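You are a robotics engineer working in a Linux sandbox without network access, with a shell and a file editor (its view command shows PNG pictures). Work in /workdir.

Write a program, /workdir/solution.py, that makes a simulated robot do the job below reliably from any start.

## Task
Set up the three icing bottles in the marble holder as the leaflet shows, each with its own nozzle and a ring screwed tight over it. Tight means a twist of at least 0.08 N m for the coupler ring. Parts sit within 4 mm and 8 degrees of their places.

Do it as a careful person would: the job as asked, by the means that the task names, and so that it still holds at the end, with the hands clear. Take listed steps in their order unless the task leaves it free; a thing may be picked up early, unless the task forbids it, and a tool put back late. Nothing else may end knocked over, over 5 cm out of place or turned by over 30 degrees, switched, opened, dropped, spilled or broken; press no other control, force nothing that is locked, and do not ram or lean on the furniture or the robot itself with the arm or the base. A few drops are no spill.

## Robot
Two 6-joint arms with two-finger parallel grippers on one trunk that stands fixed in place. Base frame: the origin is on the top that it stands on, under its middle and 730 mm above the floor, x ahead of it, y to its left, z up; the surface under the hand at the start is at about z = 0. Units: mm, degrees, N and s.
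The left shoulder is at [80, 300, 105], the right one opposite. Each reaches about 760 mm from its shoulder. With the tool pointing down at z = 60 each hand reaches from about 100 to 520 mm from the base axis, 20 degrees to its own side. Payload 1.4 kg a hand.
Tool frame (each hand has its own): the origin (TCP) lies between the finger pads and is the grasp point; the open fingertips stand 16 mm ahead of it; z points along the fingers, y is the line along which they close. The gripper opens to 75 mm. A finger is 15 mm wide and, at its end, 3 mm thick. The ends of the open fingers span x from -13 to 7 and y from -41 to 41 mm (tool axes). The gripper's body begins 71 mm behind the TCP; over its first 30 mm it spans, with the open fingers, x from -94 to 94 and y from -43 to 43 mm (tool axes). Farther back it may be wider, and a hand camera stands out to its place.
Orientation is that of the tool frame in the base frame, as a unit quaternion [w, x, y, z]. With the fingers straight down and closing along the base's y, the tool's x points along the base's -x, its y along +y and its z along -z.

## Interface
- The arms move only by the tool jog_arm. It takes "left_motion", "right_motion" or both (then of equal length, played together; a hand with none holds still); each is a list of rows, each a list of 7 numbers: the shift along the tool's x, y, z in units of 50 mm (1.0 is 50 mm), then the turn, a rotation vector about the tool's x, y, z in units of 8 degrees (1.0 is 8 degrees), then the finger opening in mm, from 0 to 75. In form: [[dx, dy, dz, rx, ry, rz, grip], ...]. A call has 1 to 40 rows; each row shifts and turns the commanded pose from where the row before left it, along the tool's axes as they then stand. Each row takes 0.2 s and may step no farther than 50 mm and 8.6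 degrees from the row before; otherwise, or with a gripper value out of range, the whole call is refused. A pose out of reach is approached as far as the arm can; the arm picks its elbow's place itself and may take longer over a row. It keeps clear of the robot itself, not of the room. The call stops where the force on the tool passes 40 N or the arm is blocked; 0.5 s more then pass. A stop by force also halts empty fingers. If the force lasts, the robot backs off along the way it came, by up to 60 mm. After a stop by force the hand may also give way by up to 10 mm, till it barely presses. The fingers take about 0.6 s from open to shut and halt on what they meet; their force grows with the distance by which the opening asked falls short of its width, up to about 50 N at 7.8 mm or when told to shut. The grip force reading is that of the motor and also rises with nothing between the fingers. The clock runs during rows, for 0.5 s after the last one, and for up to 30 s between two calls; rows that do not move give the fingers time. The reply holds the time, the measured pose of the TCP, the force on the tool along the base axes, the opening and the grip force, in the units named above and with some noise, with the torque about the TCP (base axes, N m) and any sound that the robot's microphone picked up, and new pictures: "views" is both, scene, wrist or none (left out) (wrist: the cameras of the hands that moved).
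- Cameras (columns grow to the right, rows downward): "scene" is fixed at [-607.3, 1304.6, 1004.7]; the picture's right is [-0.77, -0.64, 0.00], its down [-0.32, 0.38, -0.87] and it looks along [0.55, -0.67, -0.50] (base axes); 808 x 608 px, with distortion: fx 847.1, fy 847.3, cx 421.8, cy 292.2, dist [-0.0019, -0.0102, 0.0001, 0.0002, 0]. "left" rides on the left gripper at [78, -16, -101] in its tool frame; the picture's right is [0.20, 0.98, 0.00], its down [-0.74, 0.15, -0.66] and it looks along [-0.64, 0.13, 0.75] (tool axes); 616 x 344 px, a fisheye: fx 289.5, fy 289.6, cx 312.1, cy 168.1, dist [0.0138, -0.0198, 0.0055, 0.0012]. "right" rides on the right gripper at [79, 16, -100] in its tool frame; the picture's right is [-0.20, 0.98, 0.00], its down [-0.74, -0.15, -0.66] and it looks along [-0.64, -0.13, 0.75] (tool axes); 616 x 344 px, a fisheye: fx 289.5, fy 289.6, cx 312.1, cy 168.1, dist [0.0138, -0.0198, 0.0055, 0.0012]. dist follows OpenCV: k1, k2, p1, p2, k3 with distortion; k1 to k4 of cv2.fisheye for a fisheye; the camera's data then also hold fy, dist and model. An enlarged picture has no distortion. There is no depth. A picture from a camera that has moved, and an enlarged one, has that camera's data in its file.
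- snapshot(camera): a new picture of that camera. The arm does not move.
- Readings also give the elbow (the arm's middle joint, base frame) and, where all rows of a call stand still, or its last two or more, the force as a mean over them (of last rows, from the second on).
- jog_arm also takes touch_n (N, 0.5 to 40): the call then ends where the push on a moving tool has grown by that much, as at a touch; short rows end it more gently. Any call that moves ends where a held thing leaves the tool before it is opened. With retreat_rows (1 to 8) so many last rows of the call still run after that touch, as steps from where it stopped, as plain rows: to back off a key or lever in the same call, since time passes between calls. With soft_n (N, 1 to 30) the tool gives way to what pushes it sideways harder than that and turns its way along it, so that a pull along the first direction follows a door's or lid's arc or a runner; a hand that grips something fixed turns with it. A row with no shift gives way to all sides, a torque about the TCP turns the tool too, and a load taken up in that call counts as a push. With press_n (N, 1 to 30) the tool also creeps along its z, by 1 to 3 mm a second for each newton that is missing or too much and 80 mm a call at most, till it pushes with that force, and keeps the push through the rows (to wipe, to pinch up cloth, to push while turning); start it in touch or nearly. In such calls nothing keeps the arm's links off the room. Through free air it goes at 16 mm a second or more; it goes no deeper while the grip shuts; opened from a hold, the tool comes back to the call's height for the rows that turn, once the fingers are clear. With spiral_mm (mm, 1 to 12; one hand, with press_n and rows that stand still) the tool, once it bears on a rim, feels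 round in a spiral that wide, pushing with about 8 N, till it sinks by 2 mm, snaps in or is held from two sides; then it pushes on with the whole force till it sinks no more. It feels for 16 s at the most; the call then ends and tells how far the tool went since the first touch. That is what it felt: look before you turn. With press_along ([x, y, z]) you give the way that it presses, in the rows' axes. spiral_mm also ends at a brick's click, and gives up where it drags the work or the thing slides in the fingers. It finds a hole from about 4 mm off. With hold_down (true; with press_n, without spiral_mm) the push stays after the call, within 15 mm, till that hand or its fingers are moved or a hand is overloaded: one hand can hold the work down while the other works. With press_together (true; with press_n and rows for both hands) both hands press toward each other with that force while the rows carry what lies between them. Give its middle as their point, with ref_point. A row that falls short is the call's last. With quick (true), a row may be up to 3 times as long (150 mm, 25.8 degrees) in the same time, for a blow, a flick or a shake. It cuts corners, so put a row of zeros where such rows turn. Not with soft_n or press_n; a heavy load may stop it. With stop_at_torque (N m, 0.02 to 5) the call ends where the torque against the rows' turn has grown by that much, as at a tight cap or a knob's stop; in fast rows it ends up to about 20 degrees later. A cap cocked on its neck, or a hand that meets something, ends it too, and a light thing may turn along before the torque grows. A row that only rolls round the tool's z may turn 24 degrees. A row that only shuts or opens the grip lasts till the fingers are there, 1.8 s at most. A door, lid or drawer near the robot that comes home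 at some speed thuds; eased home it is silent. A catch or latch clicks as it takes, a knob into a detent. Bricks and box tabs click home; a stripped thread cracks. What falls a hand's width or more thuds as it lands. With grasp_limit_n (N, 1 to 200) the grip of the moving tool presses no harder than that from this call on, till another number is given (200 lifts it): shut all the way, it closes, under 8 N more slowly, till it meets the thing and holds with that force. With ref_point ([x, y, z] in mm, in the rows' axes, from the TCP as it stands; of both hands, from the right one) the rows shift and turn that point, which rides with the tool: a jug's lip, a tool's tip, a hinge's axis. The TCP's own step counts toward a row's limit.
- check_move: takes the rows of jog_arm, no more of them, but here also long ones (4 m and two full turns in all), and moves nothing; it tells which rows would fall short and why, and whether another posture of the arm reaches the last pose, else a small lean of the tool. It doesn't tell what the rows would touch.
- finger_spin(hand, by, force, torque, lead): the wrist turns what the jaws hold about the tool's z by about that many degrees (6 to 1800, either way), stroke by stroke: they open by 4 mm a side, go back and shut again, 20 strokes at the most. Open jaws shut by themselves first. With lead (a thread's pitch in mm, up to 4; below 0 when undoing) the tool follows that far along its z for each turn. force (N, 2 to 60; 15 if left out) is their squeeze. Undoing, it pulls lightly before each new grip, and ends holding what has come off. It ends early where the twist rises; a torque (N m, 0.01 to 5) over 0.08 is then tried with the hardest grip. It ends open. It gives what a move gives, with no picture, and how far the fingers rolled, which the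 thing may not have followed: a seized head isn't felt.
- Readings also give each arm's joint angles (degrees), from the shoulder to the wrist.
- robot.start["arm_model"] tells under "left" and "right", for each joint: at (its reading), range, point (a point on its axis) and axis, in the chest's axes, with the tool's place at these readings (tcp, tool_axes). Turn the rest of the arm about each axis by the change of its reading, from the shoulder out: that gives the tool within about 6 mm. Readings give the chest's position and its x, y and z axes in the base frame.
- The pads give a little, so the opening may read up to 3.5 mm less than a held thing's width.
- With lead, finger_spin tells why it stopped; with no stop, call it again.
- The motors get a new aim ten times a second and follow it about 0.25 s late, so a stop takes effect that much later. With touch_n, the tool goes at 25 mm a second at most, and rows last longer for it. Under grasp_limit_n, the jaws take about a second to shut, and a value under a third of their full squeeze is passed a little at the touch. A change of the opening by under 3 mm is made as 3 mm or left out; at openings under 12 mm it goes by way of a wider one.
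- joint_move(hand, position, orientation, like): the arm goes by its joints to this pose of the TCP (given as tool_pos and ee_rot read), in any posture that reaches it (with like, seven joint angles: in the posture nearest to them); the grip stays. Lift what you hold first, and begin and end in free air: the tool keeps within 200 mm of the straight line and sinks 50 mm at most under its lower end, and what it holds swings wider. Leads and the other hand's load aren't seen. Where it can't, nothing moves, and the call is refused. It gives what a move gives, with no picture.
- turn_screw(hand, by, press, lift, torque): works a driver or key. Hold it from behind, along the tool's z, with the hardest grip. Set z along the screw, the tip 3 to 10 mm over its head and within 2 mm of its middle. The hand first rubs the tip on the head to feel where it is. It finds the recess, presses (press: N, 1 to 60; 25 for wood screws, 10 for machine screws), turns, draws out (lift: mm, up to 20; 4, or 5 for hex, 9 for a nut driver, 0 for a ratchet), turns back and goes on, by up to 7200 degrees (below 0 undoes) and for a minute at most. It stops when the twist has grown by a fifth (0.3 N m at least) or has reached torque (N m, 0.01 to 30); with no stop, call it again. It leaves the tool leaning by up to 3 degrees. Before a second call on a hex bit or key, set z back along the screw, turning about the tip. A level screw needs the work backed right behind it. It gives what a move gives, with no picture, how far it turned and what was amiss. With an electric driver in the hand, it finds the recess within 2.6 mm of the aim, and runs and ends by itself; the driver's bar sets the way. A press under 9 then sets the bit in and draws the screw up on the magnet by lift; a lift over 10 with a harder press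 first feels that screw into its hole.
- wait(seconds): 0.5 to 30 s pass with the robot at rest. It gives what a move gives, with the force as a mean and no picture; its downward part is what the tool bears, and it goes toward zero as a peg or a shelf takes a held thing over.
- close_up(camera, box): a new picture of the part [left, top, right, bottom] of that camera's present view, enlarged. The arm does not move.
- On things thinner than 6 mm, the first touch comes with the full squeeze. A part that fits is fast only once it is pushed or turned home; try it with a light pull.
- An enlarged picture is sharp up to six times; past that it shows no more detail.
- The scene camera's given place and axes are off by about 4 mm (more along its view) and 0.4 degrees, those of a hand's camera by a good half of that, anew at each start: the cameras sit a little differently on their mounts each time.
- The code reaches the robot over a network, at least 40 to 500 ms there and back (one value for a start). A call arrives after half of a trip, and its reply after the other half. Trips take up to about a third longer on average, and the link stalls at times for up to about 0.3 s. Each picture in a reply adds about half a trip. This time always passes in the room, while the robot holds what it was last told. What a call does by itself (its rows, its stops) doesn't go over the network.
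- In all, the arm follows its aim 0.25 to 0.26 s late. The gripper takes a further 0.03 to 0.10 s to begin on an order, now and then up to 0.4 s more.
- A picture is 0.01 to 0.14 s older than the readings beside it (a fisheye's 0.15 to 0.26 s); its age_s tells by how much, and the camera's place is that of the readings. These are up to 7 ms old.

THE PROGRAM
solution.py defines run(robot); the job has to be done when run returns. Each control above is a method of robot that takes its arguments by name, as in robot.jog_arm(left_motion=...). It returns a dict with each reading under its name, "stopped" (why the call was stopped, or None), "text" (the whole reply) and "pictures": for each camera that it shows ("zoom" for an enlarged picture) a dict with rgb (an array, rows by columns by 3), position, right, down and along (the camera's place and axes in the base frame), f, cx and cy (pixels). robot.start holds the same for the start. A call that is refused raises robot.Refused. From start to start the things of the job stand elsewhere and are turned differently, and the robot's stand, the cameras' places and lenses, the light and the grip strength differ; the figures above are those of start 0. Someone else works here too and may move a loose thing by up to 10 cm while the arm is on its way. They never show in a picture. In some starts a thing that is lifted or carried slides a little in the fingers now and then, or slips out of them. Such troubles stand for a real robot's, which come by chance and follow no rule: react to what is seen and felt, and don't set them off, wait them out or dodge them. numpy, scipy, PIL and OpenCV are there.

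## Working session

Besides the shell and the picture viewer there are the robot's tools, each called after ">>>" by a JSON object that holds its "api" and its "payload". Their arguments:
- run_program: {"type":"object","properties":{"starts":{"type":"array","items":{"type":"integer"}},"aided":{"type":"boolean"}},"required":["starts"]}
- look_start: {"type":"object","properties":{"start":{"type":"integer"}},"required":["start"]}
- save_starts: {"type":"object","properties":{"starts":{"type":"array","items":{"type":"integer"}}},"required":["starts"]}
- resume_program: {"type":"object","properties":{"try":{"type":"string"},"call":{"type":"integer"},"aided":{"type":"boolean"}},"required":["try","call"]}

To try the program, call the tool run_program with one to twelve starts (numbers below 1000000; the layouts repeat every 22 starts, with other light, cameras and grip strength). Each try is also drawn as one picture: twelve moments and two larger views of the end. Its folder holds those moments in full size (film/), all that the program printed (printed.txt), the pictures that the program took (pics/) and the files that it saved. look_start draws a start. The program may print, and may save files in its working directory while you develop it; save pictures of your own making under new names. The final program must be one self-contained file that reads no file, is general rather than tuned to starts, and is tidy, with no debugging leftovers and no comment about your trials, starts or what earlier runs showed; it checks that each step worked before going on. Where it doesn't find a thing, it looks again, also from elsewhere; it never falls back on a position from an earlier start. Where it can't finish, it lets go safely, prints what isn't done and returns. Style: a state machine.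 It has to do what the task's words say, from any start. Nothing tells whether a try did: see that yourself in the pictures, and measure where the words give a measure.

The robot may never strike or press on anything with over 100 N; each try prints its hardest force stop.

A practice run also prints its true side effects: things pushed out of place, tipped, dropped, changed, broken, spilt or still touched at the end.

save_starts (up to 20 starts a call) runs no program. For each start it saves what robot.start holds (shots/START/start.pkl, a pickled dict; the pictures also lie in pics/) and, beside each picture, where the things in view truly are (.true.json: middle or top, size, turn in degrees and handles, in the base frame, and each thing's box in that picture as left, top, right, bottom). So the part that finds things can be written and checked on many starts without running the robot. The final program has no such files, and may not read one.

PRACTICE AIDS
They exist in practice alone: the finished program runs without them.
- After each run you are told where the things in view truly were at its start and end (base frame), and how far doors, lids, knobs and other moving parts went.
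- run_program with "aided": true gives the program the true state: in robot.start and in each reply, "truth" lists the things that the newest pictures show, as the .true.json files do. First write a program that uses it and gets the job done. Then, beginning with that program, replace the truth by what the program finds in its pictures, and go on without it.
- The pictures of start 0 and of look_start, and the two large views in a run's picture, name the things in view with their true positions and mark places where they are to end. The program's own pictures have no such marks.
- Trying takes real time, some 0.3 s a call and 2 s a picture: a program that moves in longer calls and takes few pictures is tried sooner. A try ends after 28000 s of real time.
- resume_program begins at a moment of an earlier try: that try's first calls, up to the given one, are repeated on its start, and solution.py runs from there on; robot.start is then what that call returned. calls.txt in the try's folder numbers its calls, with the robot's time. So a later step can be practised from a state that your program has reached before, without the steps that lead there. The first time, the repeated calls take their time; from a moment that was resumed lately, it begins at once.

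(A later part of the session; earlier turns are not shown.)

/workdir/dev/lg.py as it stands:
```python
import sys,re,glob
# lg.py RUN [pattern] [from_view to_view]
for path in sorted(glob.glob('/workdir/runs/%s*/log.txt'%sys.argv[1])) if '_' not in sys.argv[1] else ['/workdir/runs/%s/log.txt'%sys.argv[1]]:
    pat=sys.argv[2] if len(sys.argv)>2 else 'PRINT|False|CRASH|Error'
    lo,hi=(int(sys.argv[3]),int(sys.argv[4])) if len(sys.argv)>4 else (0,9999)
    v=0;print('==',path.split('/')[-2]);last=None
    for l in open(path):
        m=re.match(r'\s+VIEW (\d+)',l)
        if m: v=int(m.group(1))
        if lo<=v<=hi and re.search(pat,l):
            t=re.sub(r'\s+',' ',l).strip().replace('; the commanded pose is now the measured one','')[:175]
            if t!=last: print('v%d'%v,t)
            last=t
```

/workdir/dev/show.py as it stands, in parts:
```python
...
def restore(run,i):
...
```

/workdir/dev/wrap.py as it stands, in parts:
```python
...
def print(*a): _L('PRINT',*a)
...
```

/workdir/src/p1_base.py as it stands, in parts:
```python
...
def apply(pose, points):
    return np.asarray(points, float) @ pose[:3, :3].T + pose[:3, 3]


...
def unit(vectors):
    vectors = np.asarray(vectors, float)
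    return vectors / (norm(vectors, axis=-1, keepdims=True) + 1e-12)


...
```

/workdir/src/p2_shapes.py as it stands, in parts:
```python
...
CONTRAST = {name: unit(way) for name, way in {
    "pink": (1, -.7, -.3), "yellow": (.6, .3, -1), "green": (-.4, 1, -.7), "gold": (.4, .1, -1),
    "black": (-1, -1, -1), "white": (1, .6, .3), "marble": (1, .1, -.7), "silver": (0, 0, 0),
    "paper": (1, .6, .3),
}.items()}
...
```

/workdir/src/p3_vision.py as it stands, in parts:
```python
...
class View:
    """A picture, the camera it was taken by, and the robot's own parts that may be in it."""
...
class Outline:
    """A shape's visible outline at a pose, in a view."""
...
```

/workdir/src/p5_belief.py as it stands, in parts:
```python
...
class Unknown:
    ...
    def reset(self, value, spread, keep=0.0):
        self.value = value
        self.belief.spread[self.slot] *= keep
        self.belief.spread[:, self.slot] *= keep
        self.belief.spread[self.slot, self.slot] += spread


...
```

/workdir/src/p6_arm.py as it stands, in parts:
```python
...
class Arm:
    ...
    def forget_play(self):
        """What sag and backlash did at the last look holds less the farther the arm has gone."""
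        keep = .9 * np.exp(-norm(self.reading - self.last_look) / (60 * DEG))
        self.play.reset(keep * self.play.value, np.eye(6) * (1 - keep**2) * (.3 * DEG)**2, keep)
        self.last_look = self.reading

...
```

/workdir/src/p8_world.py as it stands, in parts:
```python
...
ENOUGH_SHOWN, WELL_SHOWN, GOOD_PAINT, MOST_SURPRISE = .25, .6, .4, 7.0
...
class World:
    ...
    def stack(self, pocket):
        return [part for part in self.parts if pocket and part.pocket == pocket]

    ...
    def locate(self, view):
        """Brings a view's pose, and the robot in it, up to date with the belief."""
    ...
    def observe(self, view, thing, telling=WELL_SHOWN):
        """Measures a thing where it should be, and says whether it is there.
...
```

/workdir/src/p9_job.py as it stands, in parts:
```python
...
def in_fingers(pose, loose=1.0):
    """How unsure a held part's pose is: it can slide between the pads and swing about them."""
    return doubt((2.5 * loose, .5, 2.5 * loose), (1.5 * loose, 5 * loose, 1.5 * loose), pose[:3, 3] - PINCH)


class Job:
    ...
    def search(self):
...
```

```bash
cd /workdir/dev && export OMP_NUM_THREADS=1 && python lg.py 020_start19 'STATE|PRINT|OBS (holder|.*bottle P|black)|VIEW' 66 134 | cut -c1-170 | head -230
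```

```text
== 020_start19
v66 VIEW 66 call 209 left
v66 OBS holder T True m0.90 s0.42 p0.96 z1.9 d510 [ 7.4 -3. -0.3] y-0 lean 0/0
v66 OBS pink bottle P True m0.82 s0.33 p1.00 z0.7 d454 [ 6.5 -1.9 -0.5] y0 lean 0/0
v66 OBS yellow bottle P True m0.82 s0.70 p1.00 z0.4 d502 [ 7.3 -2.3 -0.3] y1 lean 0/0
v66 OBS green bottle P True m0.89 s0.37 p0.99 z0.2 d561 [ 8.1 -3.6 -0.1] y-0 lean 1/0
v67 VIEW 67 call 212 right
v67 OBS holder T True m0.85 s0.62 p0.91 z2.1 d594 [ 7.8 -2.4 -0.3] y-0 lean 0/0
v67 OBS pink bottle P True m0.74 s0.71 p0.95 z0.6 d516 [ 6.8 -1.5 -0.5] y0 lean 0/0
v67 OBS yellow bottle P True m0.67 s0.57 p0.77 z0.6 d590 [ 7.6 -1.8 -0.3] y1 lean 0/0
v67 OBS green bottle P None m0.82 s0.23 p0.84 z0.8 d668 [ 8.4 -3.1 -0.1] y-0 lean 0/0
v68 VIEW 68 call 214 right
v68 OBS holder T True m0.91 s0.33 p0.98 z1.7 d562 [ 7.6 -2.5 -0.3] y-0 lean 0/0
v68 OBS pink bottle P True m0.77 s0.56 p0.99 z0.8 d484 [ 6.7 -1.5 -0.4] y0 lean 0/0
v68 OBS yellow bottle P True m0.91 s0.61 p0.99 z0.7 d556 [ 7.5 -1.9 -0.3] y1 lean 0/0
v68 OBS green bottle P True m0.82 s0.25 p1.00 z0.9 d633 [ 8.3 -3.2 -0.2] y-0 lean 0/0
v68 OBS black nozzle T True m0.90 s1.00 p0.74 z1.5 d290 [ 6. -0.1 -0.4] y0 lean 101/102
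v68 STATE choose call 214 cpu 50
v68 STATE approach call 214 cpu 50 black nozzle right tilt 90 w25 cost 9.1 -> yellow [517.4 95.3 111.6]
v69 VIEW 69 call 217 right
v69 OBS black nozzle T True m0.95 s1.00 p0.95 z1.6 d248 [ 5.4 -0.2 0.5] y0 lean 100/102
v70 VIEW 70 call 219 right
v70 OBS black nozzle T True m0.85 s1.00 p0.96 z1.3 d183 [ 5.1 -0.4 1. ] y0 lean 99/102
v70 STATE grasp call 225 cpu 51
v71 VIEW 71 call 228 right
v71 OBS black nozzle H True m0.85 s0.87 p1.00 z1.3 d135 [ 6.2 -0.4 1. ] y0 lean 97/102
v71 STATE carry call 228 cpu 51 black nozzle right tilt 90 w25 cost 9.1 -> yellow [517.4 95.3 111.6]
v72 VIEW 72 call 230 right
v72 OBS black nozzle H True m0.87 s0.85 p1.00 z1.5 d136 [10. -6.5 3.1] y0 lean 1/6
v72 OBS yellow bottle P False m0.53 s0.40 p1.00 z1.8 d139 [ 7.4 -1.9 -0.4] y1 lean 0/0
v72 PRINT Setback in carry: the holder is not where it was
v72 STATE recover call 230 cpu 51
v73 VIEW 73 call 234 right
v73 STATE search call 234 cpu 53
v74 VIEW 74 call 237 left
v74 OBS holder T True m0.91 s0.32 p0.96 z1.4 d342 [ 7.5 -2.6 -0.3] y-0 lean 0/0
v74 OBS yellow bottle P True m0.87 s0.75 p0.67 z0.8 d332 [ 7.4 -1.8 -0.4] y1 lean 0/0
v74 OBS green bottle P True m0.90 s0.25 p0.44 z2.7 d335 [ 8.5 -3.2 -0.2] y-0 lean 0/0
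v75 VIEW 75 call 239 left
v75 OBS holder T True m0.76 s0.33 p0.95 z1.5 d496 [ 7.5 -2.5 -0.4] y-0 lean 0/0
v75 OBS pink bottle P True m0.91 s0.71 p0.91 z0.6 d489 [ 6.6 -1.4 -0.5] y0 lean 0/0
v75 OBS yellow bottle P True m0.92 s0.72 p0.83 z0.7 d485 [ 7.4 -1.8 -0.4] y1 lean 0/0
v75 OBS green bottle P None m0.73 s0.15 p0.79 z0.8 d498 [ 8.5 -3.2 -0.2] y-0 lean 0/0
v76 VIEW 76 call 241 left
v76 OBS holder T True m0.96 s0.28 p1.00 z0.9 d343 [ 7.5 -2.6 -0.4] y-0 lean 0/0
v76 OBS pink bottle P True m0.87 s0.45 p0.98 z1.0 d348 [ 6.7 -1.5 -0.5] y0 lean 0/0
v76 OBS yellow bottle P True m0.87 s0.76 p1.00 z1.4 d332 [ 7.5 -1.8 -0.4] y1 lean 0/0
v76 OBS green bottle P None m0.84 s0.22 p0.98 z1.1 d342 [ 8.5 -3.2 -0.2] y-0 lean 0/0
v77 VIEW 77 call 243 left
v77 OBS holder T True m0.84 s0.44 p0.95 z1.3 d346 [ 7.5 -2.5 -0.4] y-0 lean 0/0
v77 OBS pink bottle P True m0.90 s0.71 p0.99 z1.1 d293 [ 6.6 -1.4 -0.5] y0 lean 0/0
v77 OBS yellow bottle P True m0.92 s0.71 p0.97 z0.7 d337 [ 7.5 -1.7 -0.4] y0 lean 0/0
v77 OBS green bottle P True m0.85 s0.36 p0.99 z0.5 d397 [ 8.6 -3.1 -0.2] y-0 lean 0/0
v77 STATE choose call 243 cpu 56
v77 STATE replan call 243 cpu 56
v77 STATE carry call 243 cpu 56 black nozzle right tilt 90 w23 cost 3.3 -> yellow [517.3 95.3 111.6]
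v78 VIEW 78 call 246 right
v78 OBS black nozzle H True m0.90 s0.82 p1.00 z0.1 d139 [10.9 -5.7 4. ] y0 lean 1/5
v78 OBS yellow bottle P False m0.53 s0.41 p1.00 z1.8 d134 [ 7.5 -1.7 -0.4] y0 lean 0/0
v78 PRINT Setback in carry: the holder is not where it was
v78 STATE recover call 246 cpu 57
v79 VIEW 79 call 250 right
v79 STATE search call 250 cpu 59
v80 VIEW 80 call 253 left
v80 OBS holder T True m0.90 s0.44 p0.98 z2.0 d380 [ 7.6 -2.8 -0.4] y-0 lean 0/0
v80 OBS pink bottle P True m0.86 s0.71 p1.00 z0.8 d352 [ 6.7 -1.8 -0.5] y0 lean 0/0
v80 OBS yellow bottle P True m0.87 s0.60 p0.94 z0.5 d370 [ 7.5 -2.1 -0.4] y0 lean 0/0
v80 OBS green bottle P None m0.82 s0.24 p1.00 z0.3 d408 [ 8.7 -3.4 -0.2] y-0 lean 0/0
v80 STATE choose call 253 cpu 60
v80 STATE replan call 253 cpu 60
v80 STATE carry call 253 cpu 60 black nozzle right tilt 89 w23 cost 3.3 -> yellow [517.4 94.8 111.6]
v81 VIEW 81 call 256 right
v81 OBS black nozzle H True m0.91 s0.82 p1.00 z0.1 d139 [10.9 -6.2 4.3] y0 lean 1/5
v81 OBS yellow bottle P False m0.53 s0.37 p1.00 z1.6 d137 [ 7.5 -2.2 -0.4] y0 lean 0/0
v81 PRINT Setback in carry: the holder is not where it was
v81 STATE recover call 256 cpu 60
v82 VIEW 82 call 260 right
v82 STATE search call 260 cpu 62
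v83 VIEW 83 call 262 right
v83 OBS holder T True m0.91 s0.56 p0.98 z0.8 d400 [ 7.6 -2.9 -0.4] y-0 lean 0/0
v83 OBS pink bottle P True m0.85 s0.70 p0.95 z0.8 d339 [ 6.7 -1.9 -0.5] y-0 lean 0/0
v83 OBS yellow bottle P True m0.85 s0.66 p0.94 z0.5 d392 [ 7.6 -2.2 -0.4] y0 lean 0/0
v83 OBS green bottle P None m0.81 s0.17 p0.96 z0.7 d458 [ 8.7 -3.5 -0.2] y-0 lean 0/0
v83 STATE choose call 262 cpu 63
v83 STATE replan call 262 cpu 63
v83 STATE carry call 262 cpu 63 black nozzle right tilt 89 w23 cost 3.3 -> yellow [517.4 94.8 111.6]
v84 VIEW 84 call 264 right
v84 OBS black nozzle H True m0.90 s0.82 p1.00 z0.2 d139 [13.1 -8.1 4. ] y0 lean 1/5
v84 OBS yellow bottle P False m0.35 s0.35 p1.00 z1.5 d138 [ 7.6 -2.2 -0.4] y0 lean 0/0
v84 PRINT Setback in carry: the holder is not where it was
v84 STATE recover call 264 cpu 63
v85 VIEW 85 call 268 right
v85 STATE search call 268 cpu 65
v85 PRINT Setback in search: the right arm was stopped: stopped in row 24 (right hand): the held thing left the tool
v85 STATE recover call 269 cpu 65
v85 STATE search call 272 cpu 65
v86 VIEW 86 call 274 right
v86 OBS holder T True m0.88 s0.40 p0.96 z1.7 d326 [ 7.5 -3.2 -0.4] y-0 lean 0/0
v86 OBS pink bottle P True m0.89 s0.70 p0.95 z1.4 d283 [ 6.6 -2.1 -0.5] y-0 lean 0/0
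v86 OBS yellow bottle P True m0.87 s0.70 p0.99 z0.9 d315 [ 7.5 -2.4 -0.4] y0 lean 0/0
v86 OBS green bottle P True m0.81 s0.31 p0.98 z1.1 d367 [ 8.7 -3.7 -0.2] y-1 lean 0/0
v87 VIEW 87 call 276 right
v87 OBS holder T True m0.80 s0.41 p0.84 z1.6 d416 [ 7.4 -3.2 -0.4] y-0 lean 0/0
v87 OBS pink bottle P True m0.85 s0.70 p0.89 z0.7 d354 [ 6.6 -2.1 -0.5] y-0 lean 0/0
v87 OBS yellow bottle P True m0.90 s0.67 p0.86 z0.7 d408 [ 7.4 -2.5 -0.4] y0 lean 0/0
v87 OBS green bottle P True m0.81 s0.31 p0.96 z0.6 d473 [ 8.7 -3.8 -0.2] y-1 lean 0/0
v88 VIEW 88 call 278 right
v88 OBS holder T True m0.88 s0.46 p0.98 z1.2 d649 [ 7.5 -3. -0.4] y-0 lean 0/0
v88 OBS pink bottle P True m0.79 s0.71 p0.98 z0.7 d565 [ 6.6 -2.1 -0.5] y-0 lean 0/0
v88 OBS yellow bottle P True m0.81 s0.52 p0.81 z0.4 d644 [ 7.5 -2.4 -0.4] y0 lean 0/0
v88 OBS green bottle P None m0.73 s0.20 p0.91 z0.9 d725 [ 8.7 -3.7 -0.2] y-1 lean 0/0
v89 VIEW 89 call 279 scene
v89 OBS holder T True m0.89 s0.50 p0.95 z0.9 d1116 [ 7.5 -2.9 -0.4] y-0 lean 0/0
v89 OBS pink bottle P True m0.93 s0.70 p0.96 z1.1 d1050 [ 6.7 -2. -0.5] y-0 lean 0/0
v89 OBS yellow bottle P True m0.91 s0.70 p0.88 z0.8 d1107 [ 7.6 -2.3 -0.4] y0 lean 0/0
v89 OBS green bottle P True m0.79 s0.37 p0.95 z0.7 d1169 [ 8.8 -3.5 -0.2] y-1 lean 0/0
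v90 VIEW 90 call 282 left
v90 OBS holder T True m0.75 s0.48 p1.00 z1.7 d389 [ 7.6 -3.1 -0.4] y-0 lean 0/0
v90 OBS pink bottle P True m0.77 s0.72 p1.00 z0.7 d356 [ 6.8 -2.1 -0.5] y-0 lean 0/0
v90 OBS yellow bottle P True m0.80 s0.61 p0.97 z0.9 d381 [ 7.7 -2.5 -0.4] y0 lean 0/0
v90 OBS green bottle P None m0.92 s0.18 p1.00 z0.6 d424 [ 8.9 -3.7 -0.2] y-1 lean 0/0
v90 OBS black nozzle T True m0.88 s0.63 p1.00 z1.1 d225 [ 7.9 0.4 -0.5] y0 lean 100/102
v91 VIEW 91 call 285 right
v91 OBS holder T None m0.99 s0.17 p1.00 z1.1 d367 [ 7.7 -3.2 -0.4] y-0 lean 0/0
v91 OBS pink bottle P True m0.91 s0.54 p0.75 z1.2 d295 [ 6.8 -2.3 -0.5] y-0 lean 0/0
v91 OBS yellow bottle P True m0.92 s0.59 p0.86 z0.8 d360 [ 7.8 -2.6 -0.4] y0 lean 0/0
v91 OBS green bottle P None m0.75 s0.24 p0.96 z0.7 d434 [ 8.9 -3.8 -0.2] y-1 lean 0/0
v91 OBS black nozzle T True m0.98 s1.00 p1.00 z0.6 d299 [ 7.6 0.3 -0.4] y0 lean 100/102
v91 STATE choose call 285 cpu 73
v91 STATE approach call 285 cpu 73 black nozzle left tilt 90 w25 cost 6.8 -> yellow [517.6 94.4 111.6]
v92 VIEW 92 call 289 left
v92 OBS holder T None m0.98 s0.21 p1.00 z1.4 d379 [ 7.6 -3.1 -0.4] y-0 lean 0/0
v92 OBS yellow bottle P None m0.93 s0.19 p0.91 z0.4 d370 [ 7.7 -2.5 -0.4] y0 lean 0/0
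v92 OBS black nozzle T True m0.97 s1.00 p1.00 z1.6 d246 [ 7.5 0.5 -0.1] y0 lean 99/102
v93 VIEW 93 call 291 left
v93 OBS black nozzle T True m0.92 s1.00 p1.00 z1.5 d180 [7.4 0.4 0.1] y0 lean 99/102
v93 STATE grasp call 293 cpu 74
v94 VIEW 94 call 296 left
v94 OBS black nozzle H True m0.89 s0.78 p1.00 z1.5 d135 [ 8. -0.7 -0.1] y0 lean 98/103
v94 STATE carry call 296 cpu 74 black nozzle left tilt 90 w25 cost 6.8 -> yellow [517.6 94.4 111.6]
v95 VIEW 95 call 298 left
v95 OBS black nozzle H True m0.83 s0.80 p1.00 z1.5 d135 [13.6 -6. 0.9] y0 lean 3/10
v95 OBS yellow bottle P False m0.47 s0.38 p1.00 z1.2 d135 [ 7.6 -2.4 -0.4] y0 lean 0/0
v95 PRINT Setback in carry: the holder is not where it was
v95 STATE recover call 298 cpu 74
v96 VIEW 96 call 301 left
v96 STATE search call 302 cpu 76
v97 VIEW 97 call 305 right
v97 OBS holder T True m0.88 s0.52 p0.87 z1.7 d343 [ 7.4 -3.2 -0.4] y-0 lean 0/0
v97 OBS pink bottle P True m0.81 s0.71 p0.98 z1.0 d298 [ 6.5 -2.3 -0.6] y-0 lean 0/0
v97 OBS yellow bottle P True m0.83 s0.71 p0.98 z0.8 d337 [ 7.5 -2.7 -0.5] y0 lean 0/0
v97 OBS green bottle P True m0.89 s0.29 p0.99 z0.8 d394 [ 8.8 -3.9 -0.2] y-1 lean 0/0
v97 STATE choose call 305 cpu 77
v97 STATE replan call 305 cpu 77
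v97 STATE carry call 305 cpu 77 black nozzle left tilt 92 w23 cost 3.3 -> yellow [517.3 94.2 111.5]
v98 VIEW 98 call 308 left
v98 OBS black nozzle H True m0.77 s0.85 p1.00 z0.9 d136 [15.9 -4.5 1.8] y0 lean 2/9
v98 OBS yellow bottle P False m0.46 s0.37 p1.00 z1.4 d131 [ 7.5 -2.7 -0.5] y0 lean 0/0
v98 PRINT Setback in carry: the holder is not where it was
v98 STATE recover call 308 cpu 78
v99 VIEW 99 call 311 left
v99 STATE search call 312 cpu 80
v100 VIEW 100 call 315 right
v100 OBS holder T True m0.92 s0.67 p0.90 z1.0 d425 [ 7.4 -3.3 -0.4] y-0 lean 0/0
v100 OBS pink bottle P True m0.90 s0.71 p1.00 z0.9 d361 [ 6.5 -2.4 -0.6] y-0 lean 0/0
v100 OBS yellow bottle P True m0.91 s0.66 p0.97 z0.6 d417 [ 7.4 -2.8 -0.5] y0 lean 0/0
v100 OBS green bottle P True m0.75 s0.38 p0.99 z0.6 d484 [ 8.8 -4. -0.2] y-1 lean 0/0
v100 STATE choose call 315 cpu 81
v100 STATE replan call 315 cpu 81
v100 STATE carry call 315 cpu 81 black nozzle left tilt 93 w23 cost 4.1 -> yellow [517.2 94.2 111.5]
v101 VIEW 101 call 318 left
v101 OBS black nozzle H True m0.80 s0.84 p1.00 z0.2 d136 [16.5 -4.4 2.4] y0 lean 0/7
v101 OBS yellow bottle P False m0.49 s0.37 p1.00 z1.6 d130 [ 7.4 -2.7 -0.5] y0 lean 0/0
v101 PRINT Setback in carry: the holder is not where it was
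v101 STATE recover call 318 cpu 82
v102 VIEW 102 call 321 left
v102 STATE search call 322 cpu 84
v103 VIEW 103 call 325 right
v103 OBS holder T True m0.71 s0.33 p0.95 z1.9 d377 [ 7.3 -3.3 -0.5] y-0 lean 0/0
v103 OBS pink bottle P True m0.87 s0.72 p0.97 z1.5 d343 [ 6.4 -2.4 -0.6] y-0 lean 0/0
v103 OBS yellow bottle P True m0.88 s0.69 p0.96 z1.1 d366 [ 7.3 -2.8 -0.5] y0 lean 0/0
v103 OBS green bottle P None m0.85 s0.23 p1.00 z1.1 d410 [ 8.7 -4. -0.2] y-1 lean 0/0
v104 VIEW 104 call 328 left
v104 OBS holder T True m0.93 s0.28 p0.99 z2.2 d452 [ 7.5 -3.6 -0.5] y-0 lean 0/0
v104 OBS pink bottle P True m0.84 s0.66 p0.98 z1.7 d427 [ 6.5 -2.7 -0.6] y-0 lean 0/0
v104 OBS yellow bottle P True m0.89 s0.70 p0.80 z0.7 d442 [ 7.5 -3. -0.5] y0 lean 0/0
v104 OBS green bottle P True m0.82 s0.38 p1.00 z0.4 d474 [ 9. -4.3 -0.3] y-1 lean 0/0
v105 VIEW 105 call 330 left
v105 OBS holder T True m0.87 s0.29 p0.96 z1.5 d397 [ 7.4 -3.5 -0.5] y-0 lean 0/0
v105 OBS pink bottle P True m0.68 s0.69 p0.98 z0.9 d405 [ 6.5 -2.6 -0.6] y-0 lean 0/0
v105 OBS yellow bottle P True m0.84 s0.70 p0.99 z0.9 d388 [ 7.5 -3. -0.5] y0 lean 0/0
v105 OBS green bottle P True m0.81 s0.40 p1.00 z0.3 d391 [ 9. -4.2 -0.3] y-1 lean 0/0
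v106 VIEW 106 call 332 left
v106 OBS holder T True m0.92 s0.26 p0.97 z0.9 d385 [ 7.5 -3.5 -0.5] y-0 lean 0/0
v106 OBS pink bottle P True m0.93 s0.56 p1.00 z0.4 d334 [ 6.5 -2.7 -0.6] y-0 lean 0/0
v106 OBS yellow bottle P True m0.93 s0.71 p0.99 z0.5 d376 [ 7.5 -3. -0.5] y0 lean 0/0
v107 VIEW 107 call 334 left
v107 OBS pink bottle P None m0.37 s0.47 p0.60 z0.8 d488 [ 6.5 -2.7 -0.6] y-0 lean 0/0
v107 OBS yellow bottle P None m0.49 s0.36 p0.98 z5.5 d541 [ 7.5 -3. -0.5] y0 lean 0/0
v107 OBS green bottle P None m0.53 s0.53 p0.59 z0.5 d603 [ 9. -4.3 -0.3] y-1 lean 0/0
v108 VIEW 108 call 336 left
v108 OBS holder T True m0.71 s0.29 p0.82 z3.4 d363 [ 9.3 -5.6 -0.5] y-0 lean 0/0
v108 OBS pink bottle P None m0.94 s0.07 p0.77 z0.2 d359 [ 8. -5. -0.7] y-0 lean 0/0
v108 OBS yellow bottle P True m0.93 s0.71 p0.92 z0.8 d352 [ 8.9 -4.9 -0.5] y0 lean 0/0
v108 OBS green bottle P None m0.87 s0.24 p0.98 z0.7 d369 [10.3 -6. -0.2] y-0 lean 0/0
v109 VIEW 109 call 338 left
v109 OBS holder T True m0.77 s0.50 p0.88 z2.1 d370 [ 7.7 -4.2 -0.5] y-0 lean 0/0
v109 OBS pink bottle P True m0.91 s0.71 p0.95 z0.5 d363 [ 6.6 -3.3 -0.6] y-0 lean 0/0
v109 OBS yellow bottle P True m0.95 s0.72 p0.97 z0.7 d359 [ 7.6 -3.6 -0.5] y0 lean 0/0
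v109 OBS green bottle P True m0.85 s0.37 p0.98 z0.4 d378 [ 8.8 -4.6 -0.3] y-0 lean 0/0
v110 VIEW 110 call 340 left
v110 OBS holder T True m0.91 s0.29 p0.96 z1.0 d461 [ 7.7 -4.1 -0.5] y-0 lean 0/0
v110 OBS pink bottle P True m0.80 s0.71 p0.96 z0.3 d460 [ 7. -3.3 -0.6] y-0 lean 0/0
v110 OBS yellow bottle P True m0.92 s0.76 p1.00 z0.3 d451 [ 7.7 -3.4 -0.5] y0 lean 0/0
v111 VIEW 111 call 342 left
v111 OBS holder T True m0.84 s0.59 p0.84 z1.7 d339 [ 7.4 -3.7 -0.5] y-0 lean 0/0
v111 OBS pink bottle P True m0.87 s0.72 p0.74 z1.3 d299 [ 6.4 -2.9 -0.5] y-0 lean 0/0
v111 OBS yellow bottle P True m0.85 s0.71 p0.99 z0.9 d330 [ 7.3 -3.2 -0.5] y0 lean 0/0
v111 OBS green bottle P True m0.84 s0.35 p1.00 z0.6 d381 [ 8.7 -4.4 -0.4] y-1 lean 0/0
v111 STATE choose call 342 cpu 93
v111 STATE replan call 342 cpu 93
v111 STATE carry call 342 cpu 93 black nozzle left tilt 93 w23 cost 4.1 -> yellow [517.2 93.9 111.5]
v112 VIEW 112 call 344 left
v112 OBS black nozzle H True m0.79 s0.84 p1.00 z0.2 d136 [15.9 -7.9 2.4] y0 lean 0/7
v112 OBS yellow bottle P True m0.55 s0.35 p1.00 z1.8 d130 [ 7.9 -3.7 -0.5] y0 lean 0/0
v112 STATE insert call 344 cpu 94
v113 VIEW 113 call 347 left
v113 OBS black nozzle H True m0.74 s0.72 p1.00 z0.2 d136 [16. -7. 3.1] y0 lean 0/7
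v113 OBS yellow bottle P True m0.63 s0.50 p1.00 z1.8 d122 [ 8.2 -3.9 -0.5] y0 lean 0/0
v114 VIEW 114 call 350 left
```

View /workdir/start0/pics/000_scene.png

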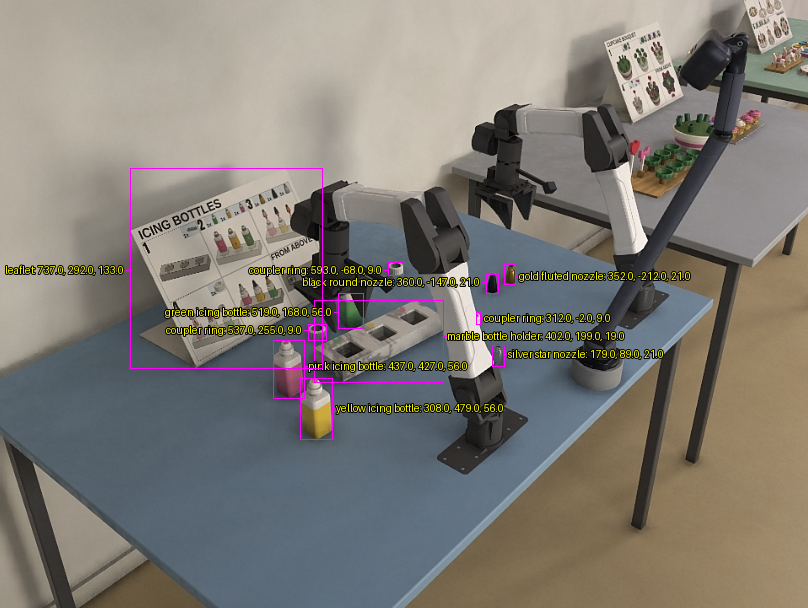

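```bash
cd /workdir/dev && export OMP_NUM_THREADS=1 && rm -f ../out/a.png && cat show.py && python show.py 020_start19 72 95 113 114
```

```text
from load import *
def restore(run,i):
    d=pickle.load(open(f'/workdir/runs/{run}/views/{i:03d}.pkl','rb'))
    w=World(Fake(start(0)));A={a.name:a for a in w.arms+w.things}
    n=min(len(d['spread']),len(w.belief.spread));w.belief.spread[:n,:n]=d['spread'][:n,:n]
    for u,v in zip(w.belief.unknowns,d['values']): u.value=v
    for t,(f,p,c,fa) in zip(w.things,d['things']): t.trust,t.pocket,t.carrier,t.fallen=f,p,A.get(c),fa
    for a,(q,g) in zip(w.arms,d['arms']): a.reading=q;a.reply=dict(a.reply);a.reply[a.name+'_finger_gap']=g
    p=d['pic'];p['rgb']=cv2.imdecode(p['rgb'],1)
    v=w.locate(View(w.scene if d['cam']=='scene' else A[d['cam']].camera,p,d['lens'],d['scale']))
    return w,v,d
def picture(run,i,plain=False,k=1):
    w,v,d=restore(run,i)
    if not plain:
        for t in w.things:
            if t.found: w.observe(v,t)
    im=draw(v,[] if plain else [(t.shape,t.pose,w.others(t),(255,0,0)) for t in w.things if t.found],k)
    cv2.putText(im,f"{i} {d['state']}",(4,16),0,.55,(255,255,0),2);return im
if __name__=='__main__':
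    a=sys.argv[1:];plain='-p' in a;a=[x for x in a if x!='-p'];ims=[]
    for x in a:
        if '_' in x: run=x
        else: ims.append(picture(run,int(x),plain,2 if len(a)==2 else 1))
    if len(ims)==1: montage(ims,1,'a.png')
    else: montage(ims,2 if len(ims)<7 else 3,'a.png',(616,344) if len(ims)<7 else (462,258))
```

View /workdir/out/a.png

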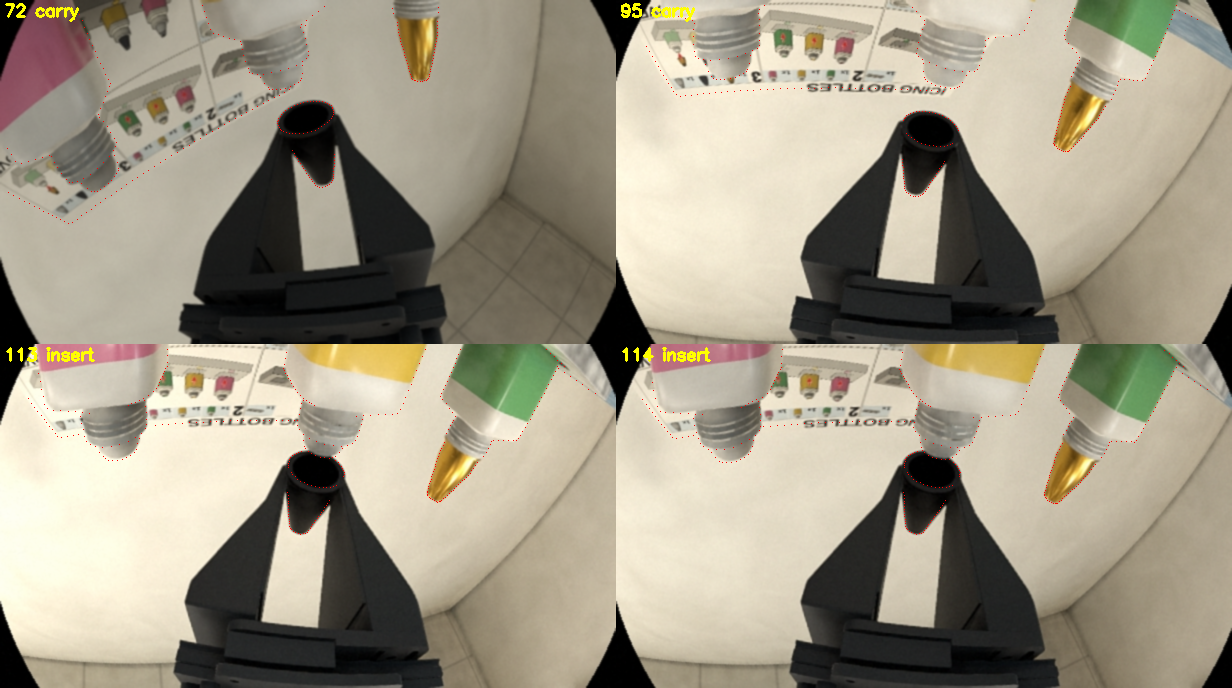

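```bash
cd /workdir/dev && export OMP_NUM_THREADS=1 && cat load.py | head -40; nproc; ls ../runs | tail -30; cat ed.py
```

```text
import glob
for _f in sorted(glob.glob('/workdir/src/p*.py')):
    exec(compile(open(_f).read(),_f,'exec'))
from util import truth,start,montage,rectify,fixcam
import pickle,sys,time
np.set_printoptions(precision=2,suppress=True,linewidth=200)
def shape_of(n):
    w=n.split()[0]
    return {'marble':HOLDER,'leaflet':LEAFLET,'coupler':RING,**BOTTLES,**NOZZLES}[w]
def tpose(t): return frame(t['centre'][:2]+[t['foot_top_z'][0]],turn(2,t['yaw']*DEG))
def draw(view,items,k=1,crop=None):
    im=cv2.resize(view.rgb.clip(0,255).astype(np.uint8),None,fx=k,fy=k,interpolation=cv2.INTER_CUBIC)
    for sh,pose,others,col in items:
        o=Outline(view,sh,pose,list(others))
        for p in o.pixels: cv2.circle(im,tuple(((p+.5)*k-.5).round().astype(int).tolist()),0 if k<2 else 1,col,-1)
    if crop is not None:
        c=(view.project(apply(items[0][1],items[0][0].middle))*k);im=cv2.getRectSubPix(im,(crop,crop),(float(round(c[0]))+.5,float(round(c[1]))+.5))
    return im
class Fake:
    def __init__(s,st): s.start=st
def match_truth(w,T):
    out={};rings=[t for t in T if 'ring' in t['name']]
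    for th in w.things:
        if th.kind=='ring':
            if rings:
                t=min(rings,key=lambda t:norm(np.array(t['centre'][:2])-th.pose[:2,3])) if th.found else rings[0]
                out[th]=t
                if not th.found or norm(np.array(t['centre'][:2])-th.pose[:2,3])<30: rings.remove(t)
        else:
            for t in T:
                if all(k in t['name'] for k in th.name.split()): out[th]=t
    return out
def true_world(s):
    w=World(Fake(start(s)));T={}
    for k in (s%22,s%22+22):
        if k<40:
            for t in truth(k): T[(t['name'],round(t['centre'][0]/5) if 'ring' in t['name'] else 0,round(t['centre'][1]/5) if 'ring' in t['name'] else 0)]=t
    for th,t in match_truth(w,list(T.values())).items(): th.put(tpose(t),doubt(1,1))
    return w
1
015_start15
015_start2
015_start3
016_start3
017_start15
017_start21
017_start3
017_start34
018_start15
018_start21
018_start34
018_start4
018_start5
018_start6
019_start10
019_start12
019_start13
019_start14
019_start16
019_start8
020_start11
020_start16
020_start17
020_start18
020_start19
020_start20
020_start44
020_start8
021_start11
022_start11
def sub(path,a,b,count=1):
    path='/workdir/src/'+[f for f in __import__('os').listdir('/workdir/src') if f.startswith(path)][0] if '/' not in path else path
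    s=open(path).read()
    assert a in s,(path,a)
    open(path,'w').write(s.replace(a,b,count))
def between(path,a,b,new):
    path='/workdir/src/'+[f for f in __import__('os').listdir('/workdir/src') if f.startswith(path)][0] if '/' not in path else path
    s=open(path).read();i=s.index(a);j=s.index(b,i) if b else len(s)
    open(path,'w').write(s[:i]+new+s[j:])
```

```bash
cd /workdir/dev && export OMP_NUM_THREADS=1 && cat > s6.py <<'EOF'
from show import *
import load,os,re
def tr(d,th):
    c=[t for t in d['truth'] if all(k in t['name'] for k in th.name.split())]
    return min(c,key=lambda t:norm(t['centre']-th.middle)) if c else None
old_init=load.Outline.__init__
def new_init(self,view,shape,pose,others,most=400):
    old_init(self,view,shape,pose,others,most)
    if unit(apply(pose,shape.middle)-view.eye)[2]>-.55:
        white=(self.contrast==CONTRAST['white']).all(1)
        self.contrast=self.contrast*~white[:,None]
def chain(run,ids,pocket,every,flat):
    load.Outline.__init__=new_init if flat else old_init
    w,v,d=restore(run,ids[0]);part=[p for p in w.parts if isinstance(p.carrier,Arm)]
    if not part: return None
    part=part[0];arm=part.carrier;hold=part.value;out=[]
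    for n,i in enumerate(ids):
        if n:
            d=pickle.load(open(f'/workdir/runs/{run}/views/{i:03d}.pkl','rb'))
            for a,(q,g) in zip(w.arms,d['arms']): a.reading=q;a.reply[a.name+'_finger_gap']=g
            arm.forget_play();p=d['pic'];p['rgb']=cv2.imdecode(p['rgb'],1);v=w.locate(View(arm.camera,p))
        else: arm.last_look=arm.reading
        part.reset(hold,in_fingers(hold));w.observe(v,part)
        things=[w.holder]+w.stack(pocket)+([p for p in w.parts if p.pocket and p.pocket!=pocket] if every else [])
        r=[w.observe(v,t,ENOUGH_SHOWN) for t in things]
        base=(w.stack(pocket) or [w.holder])[0];a,b=tr(d,part),tr(d,base)
        if a and b: out.append((part.middle-a['centre']-base.middle+b['centre'],False in r and not any(r)))
    return out
res=[]
for run in sorted(os.listdir('/workdir/runs')):
    if not any(run.startswith(p) for p in sys.argv[1:]): continue
    cur=None;seqs=[]
    for l in open(f'/workdir/runs/{run}/log.txt'):
        if l.startswith('STATE'):
            s=l.split()[1]
            if s=='carry':
                m=re.search(r'cpu \d+ (.*) (left|right) tilt (-?\d+).*-> (\w+)',l);cur=[m[1],int(m[3]),m[4],[]];seqs.append(cur)
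            elif s!='insert': cur=None
        elif cur and 'VIEW' in l: cur[3].append(int(l.split()[1]))
    for name,tilt,pocket,ids in seqs:
        if pocket=='None' or not ids: continue
        o=[chain(run,ids,pocket,e,f) for e,f in ((0,0),(1,0),(1,1))]
        if not o[0]: continue
        e=[norm(x[-1][0][:2]) for x in o];res.append((name.split()[-1],abs(tilt)>52,e))
        if abs(tilt)>52 or max(e)>2.5: print(run,ids,name,tilt,np.round(e,1),[any(y[1] for y in x) for x in o],flush=True)
for k in('bottle','nozzle','ring'):
    for s in (False,True):
        e=np.array([r[2] for r in res if r[0]==k and r[1]==s])
        if len(e): print(k,s,len(e),np.sqrt((e**2).mean(0)),e.max(0))
EOF
timeout 560 python s6.py 020 019
```

```text
019_start10 [30, 31, 32] pink bottle 74 [2.3 2.3 2.2] [False, False, False]
019_start10 [55, 56] silver nozzle 10 [4.8 4.8 4.8] [False, False, False]
019_start12 [44, 45] yellow bottle 70 [0.7 1.1 1.4] [False, False, False]
019_start12 [70, 71, 72] pink bottle 62 [1.8 1.5 1.6] [False, False, False]
019_start12 [89, 90] silver nozzle 20 [2.7 2.6 2.6] [False, False, False]
019_start12 [113, 114] ring 30 [2.9 2.6 2.4] [False, False, False]
019_start13 [46, 47] black nozzle 30 [2.8 2.8 2.8] [False, False, False]
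019_start13 [68, 69] ring 30 [3.4 3.1 3.1] [False, False, False]
019_start14 [22, 23, 24] green bottle 55 [1.1 1.1 1.1] [False, False, False]
019_start14 [35, 36] pink bottle 30 [2.3 2.7 2.7] [False, False, False]
019_start8 [59, 60, 61, 62] black nozzle 80 [2.3 2.3 2.3] [False, False, False]
020_start11 [25, 26] green bottle 20 [2.8 3.1 3.1] [False, False, False]
020_start17 [24, 25, 26] green bottle 44 [5.9 5.9 5.9] [False, False, False]
020_start19 [21, 22] green bottle 79 [2.5 2.5 2.5] [False, False, False]
020_start19 [44, 45] yellow bottle 84 [3.9 1.8 1.7] [False, False, False]
020_start19 [72] black nozzle 90 [5.8 4.  3.9] [True, False, False]
020_start19 [78] black nozzle 90 [5.3 5.  4.7] [True, False, False]
020_start19 [81] black nozzle 89 [5.3 5.6 5.4] [True, False, False]
020_start19 [84] black nozzle 89 [8.  6.  5.8] [True, False, False]
020_start19 [95] black nozzle 90 [7.9 5.1 5.1] [True, False, False]
020_start19 [98] black nozzle 92 [8.7 5.2 5. ] [True, False, False]
020_start19 [101] black nozzle 93 [9.2 5.7 5.6] [True, False, False]
020_start19 [112, 113, 114] black nozzle 93 [6.8 5.2 5. ] [False, False, False]
020_start19 [116] black nozzle 93 [7.  5.5 5.3] [True, False, False]
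020_start19 [124] black nozzle 93 [7.4 4.7 4.6] [True, False, False]
020_start19 [127, 128] black nozzle 93 [6.  5.1 5. ] [False, False, False]
020_start19 [130] black nozzle 92 [6.2 5.2 5.2] [True, False, False]
020_start19 [140, 141] black nozzle 90 [4.1 3.3 3.3] [False, False, False]
020_start20 [55, 56] silver nozzle 38 [2.6 2.6 2.6] [False, False, False]
020_start44 [62, 63] green bottle 20 [3.2 2.7 2.6] [False, False, False]
020_start8 [100, 101, 102] ring 30 [3.1 3.1 2.9] [False, False, False]
bottle False 36 [1.84 1.85 1.85] [5.87 5.87 5.86]
bottle True 6 [2.28 1.79 1.81] [3.88 2.5  2.54]
nozzle False 38 [1.51 1.53 1.53] [4.78 4.81 4.81]
nozzle True 14 [6.67 4.94 4.82] [9.22 6.02 5.77]
ring False 36 [1.44 1.35 1.29] [3.4  3.13 3.06]
```

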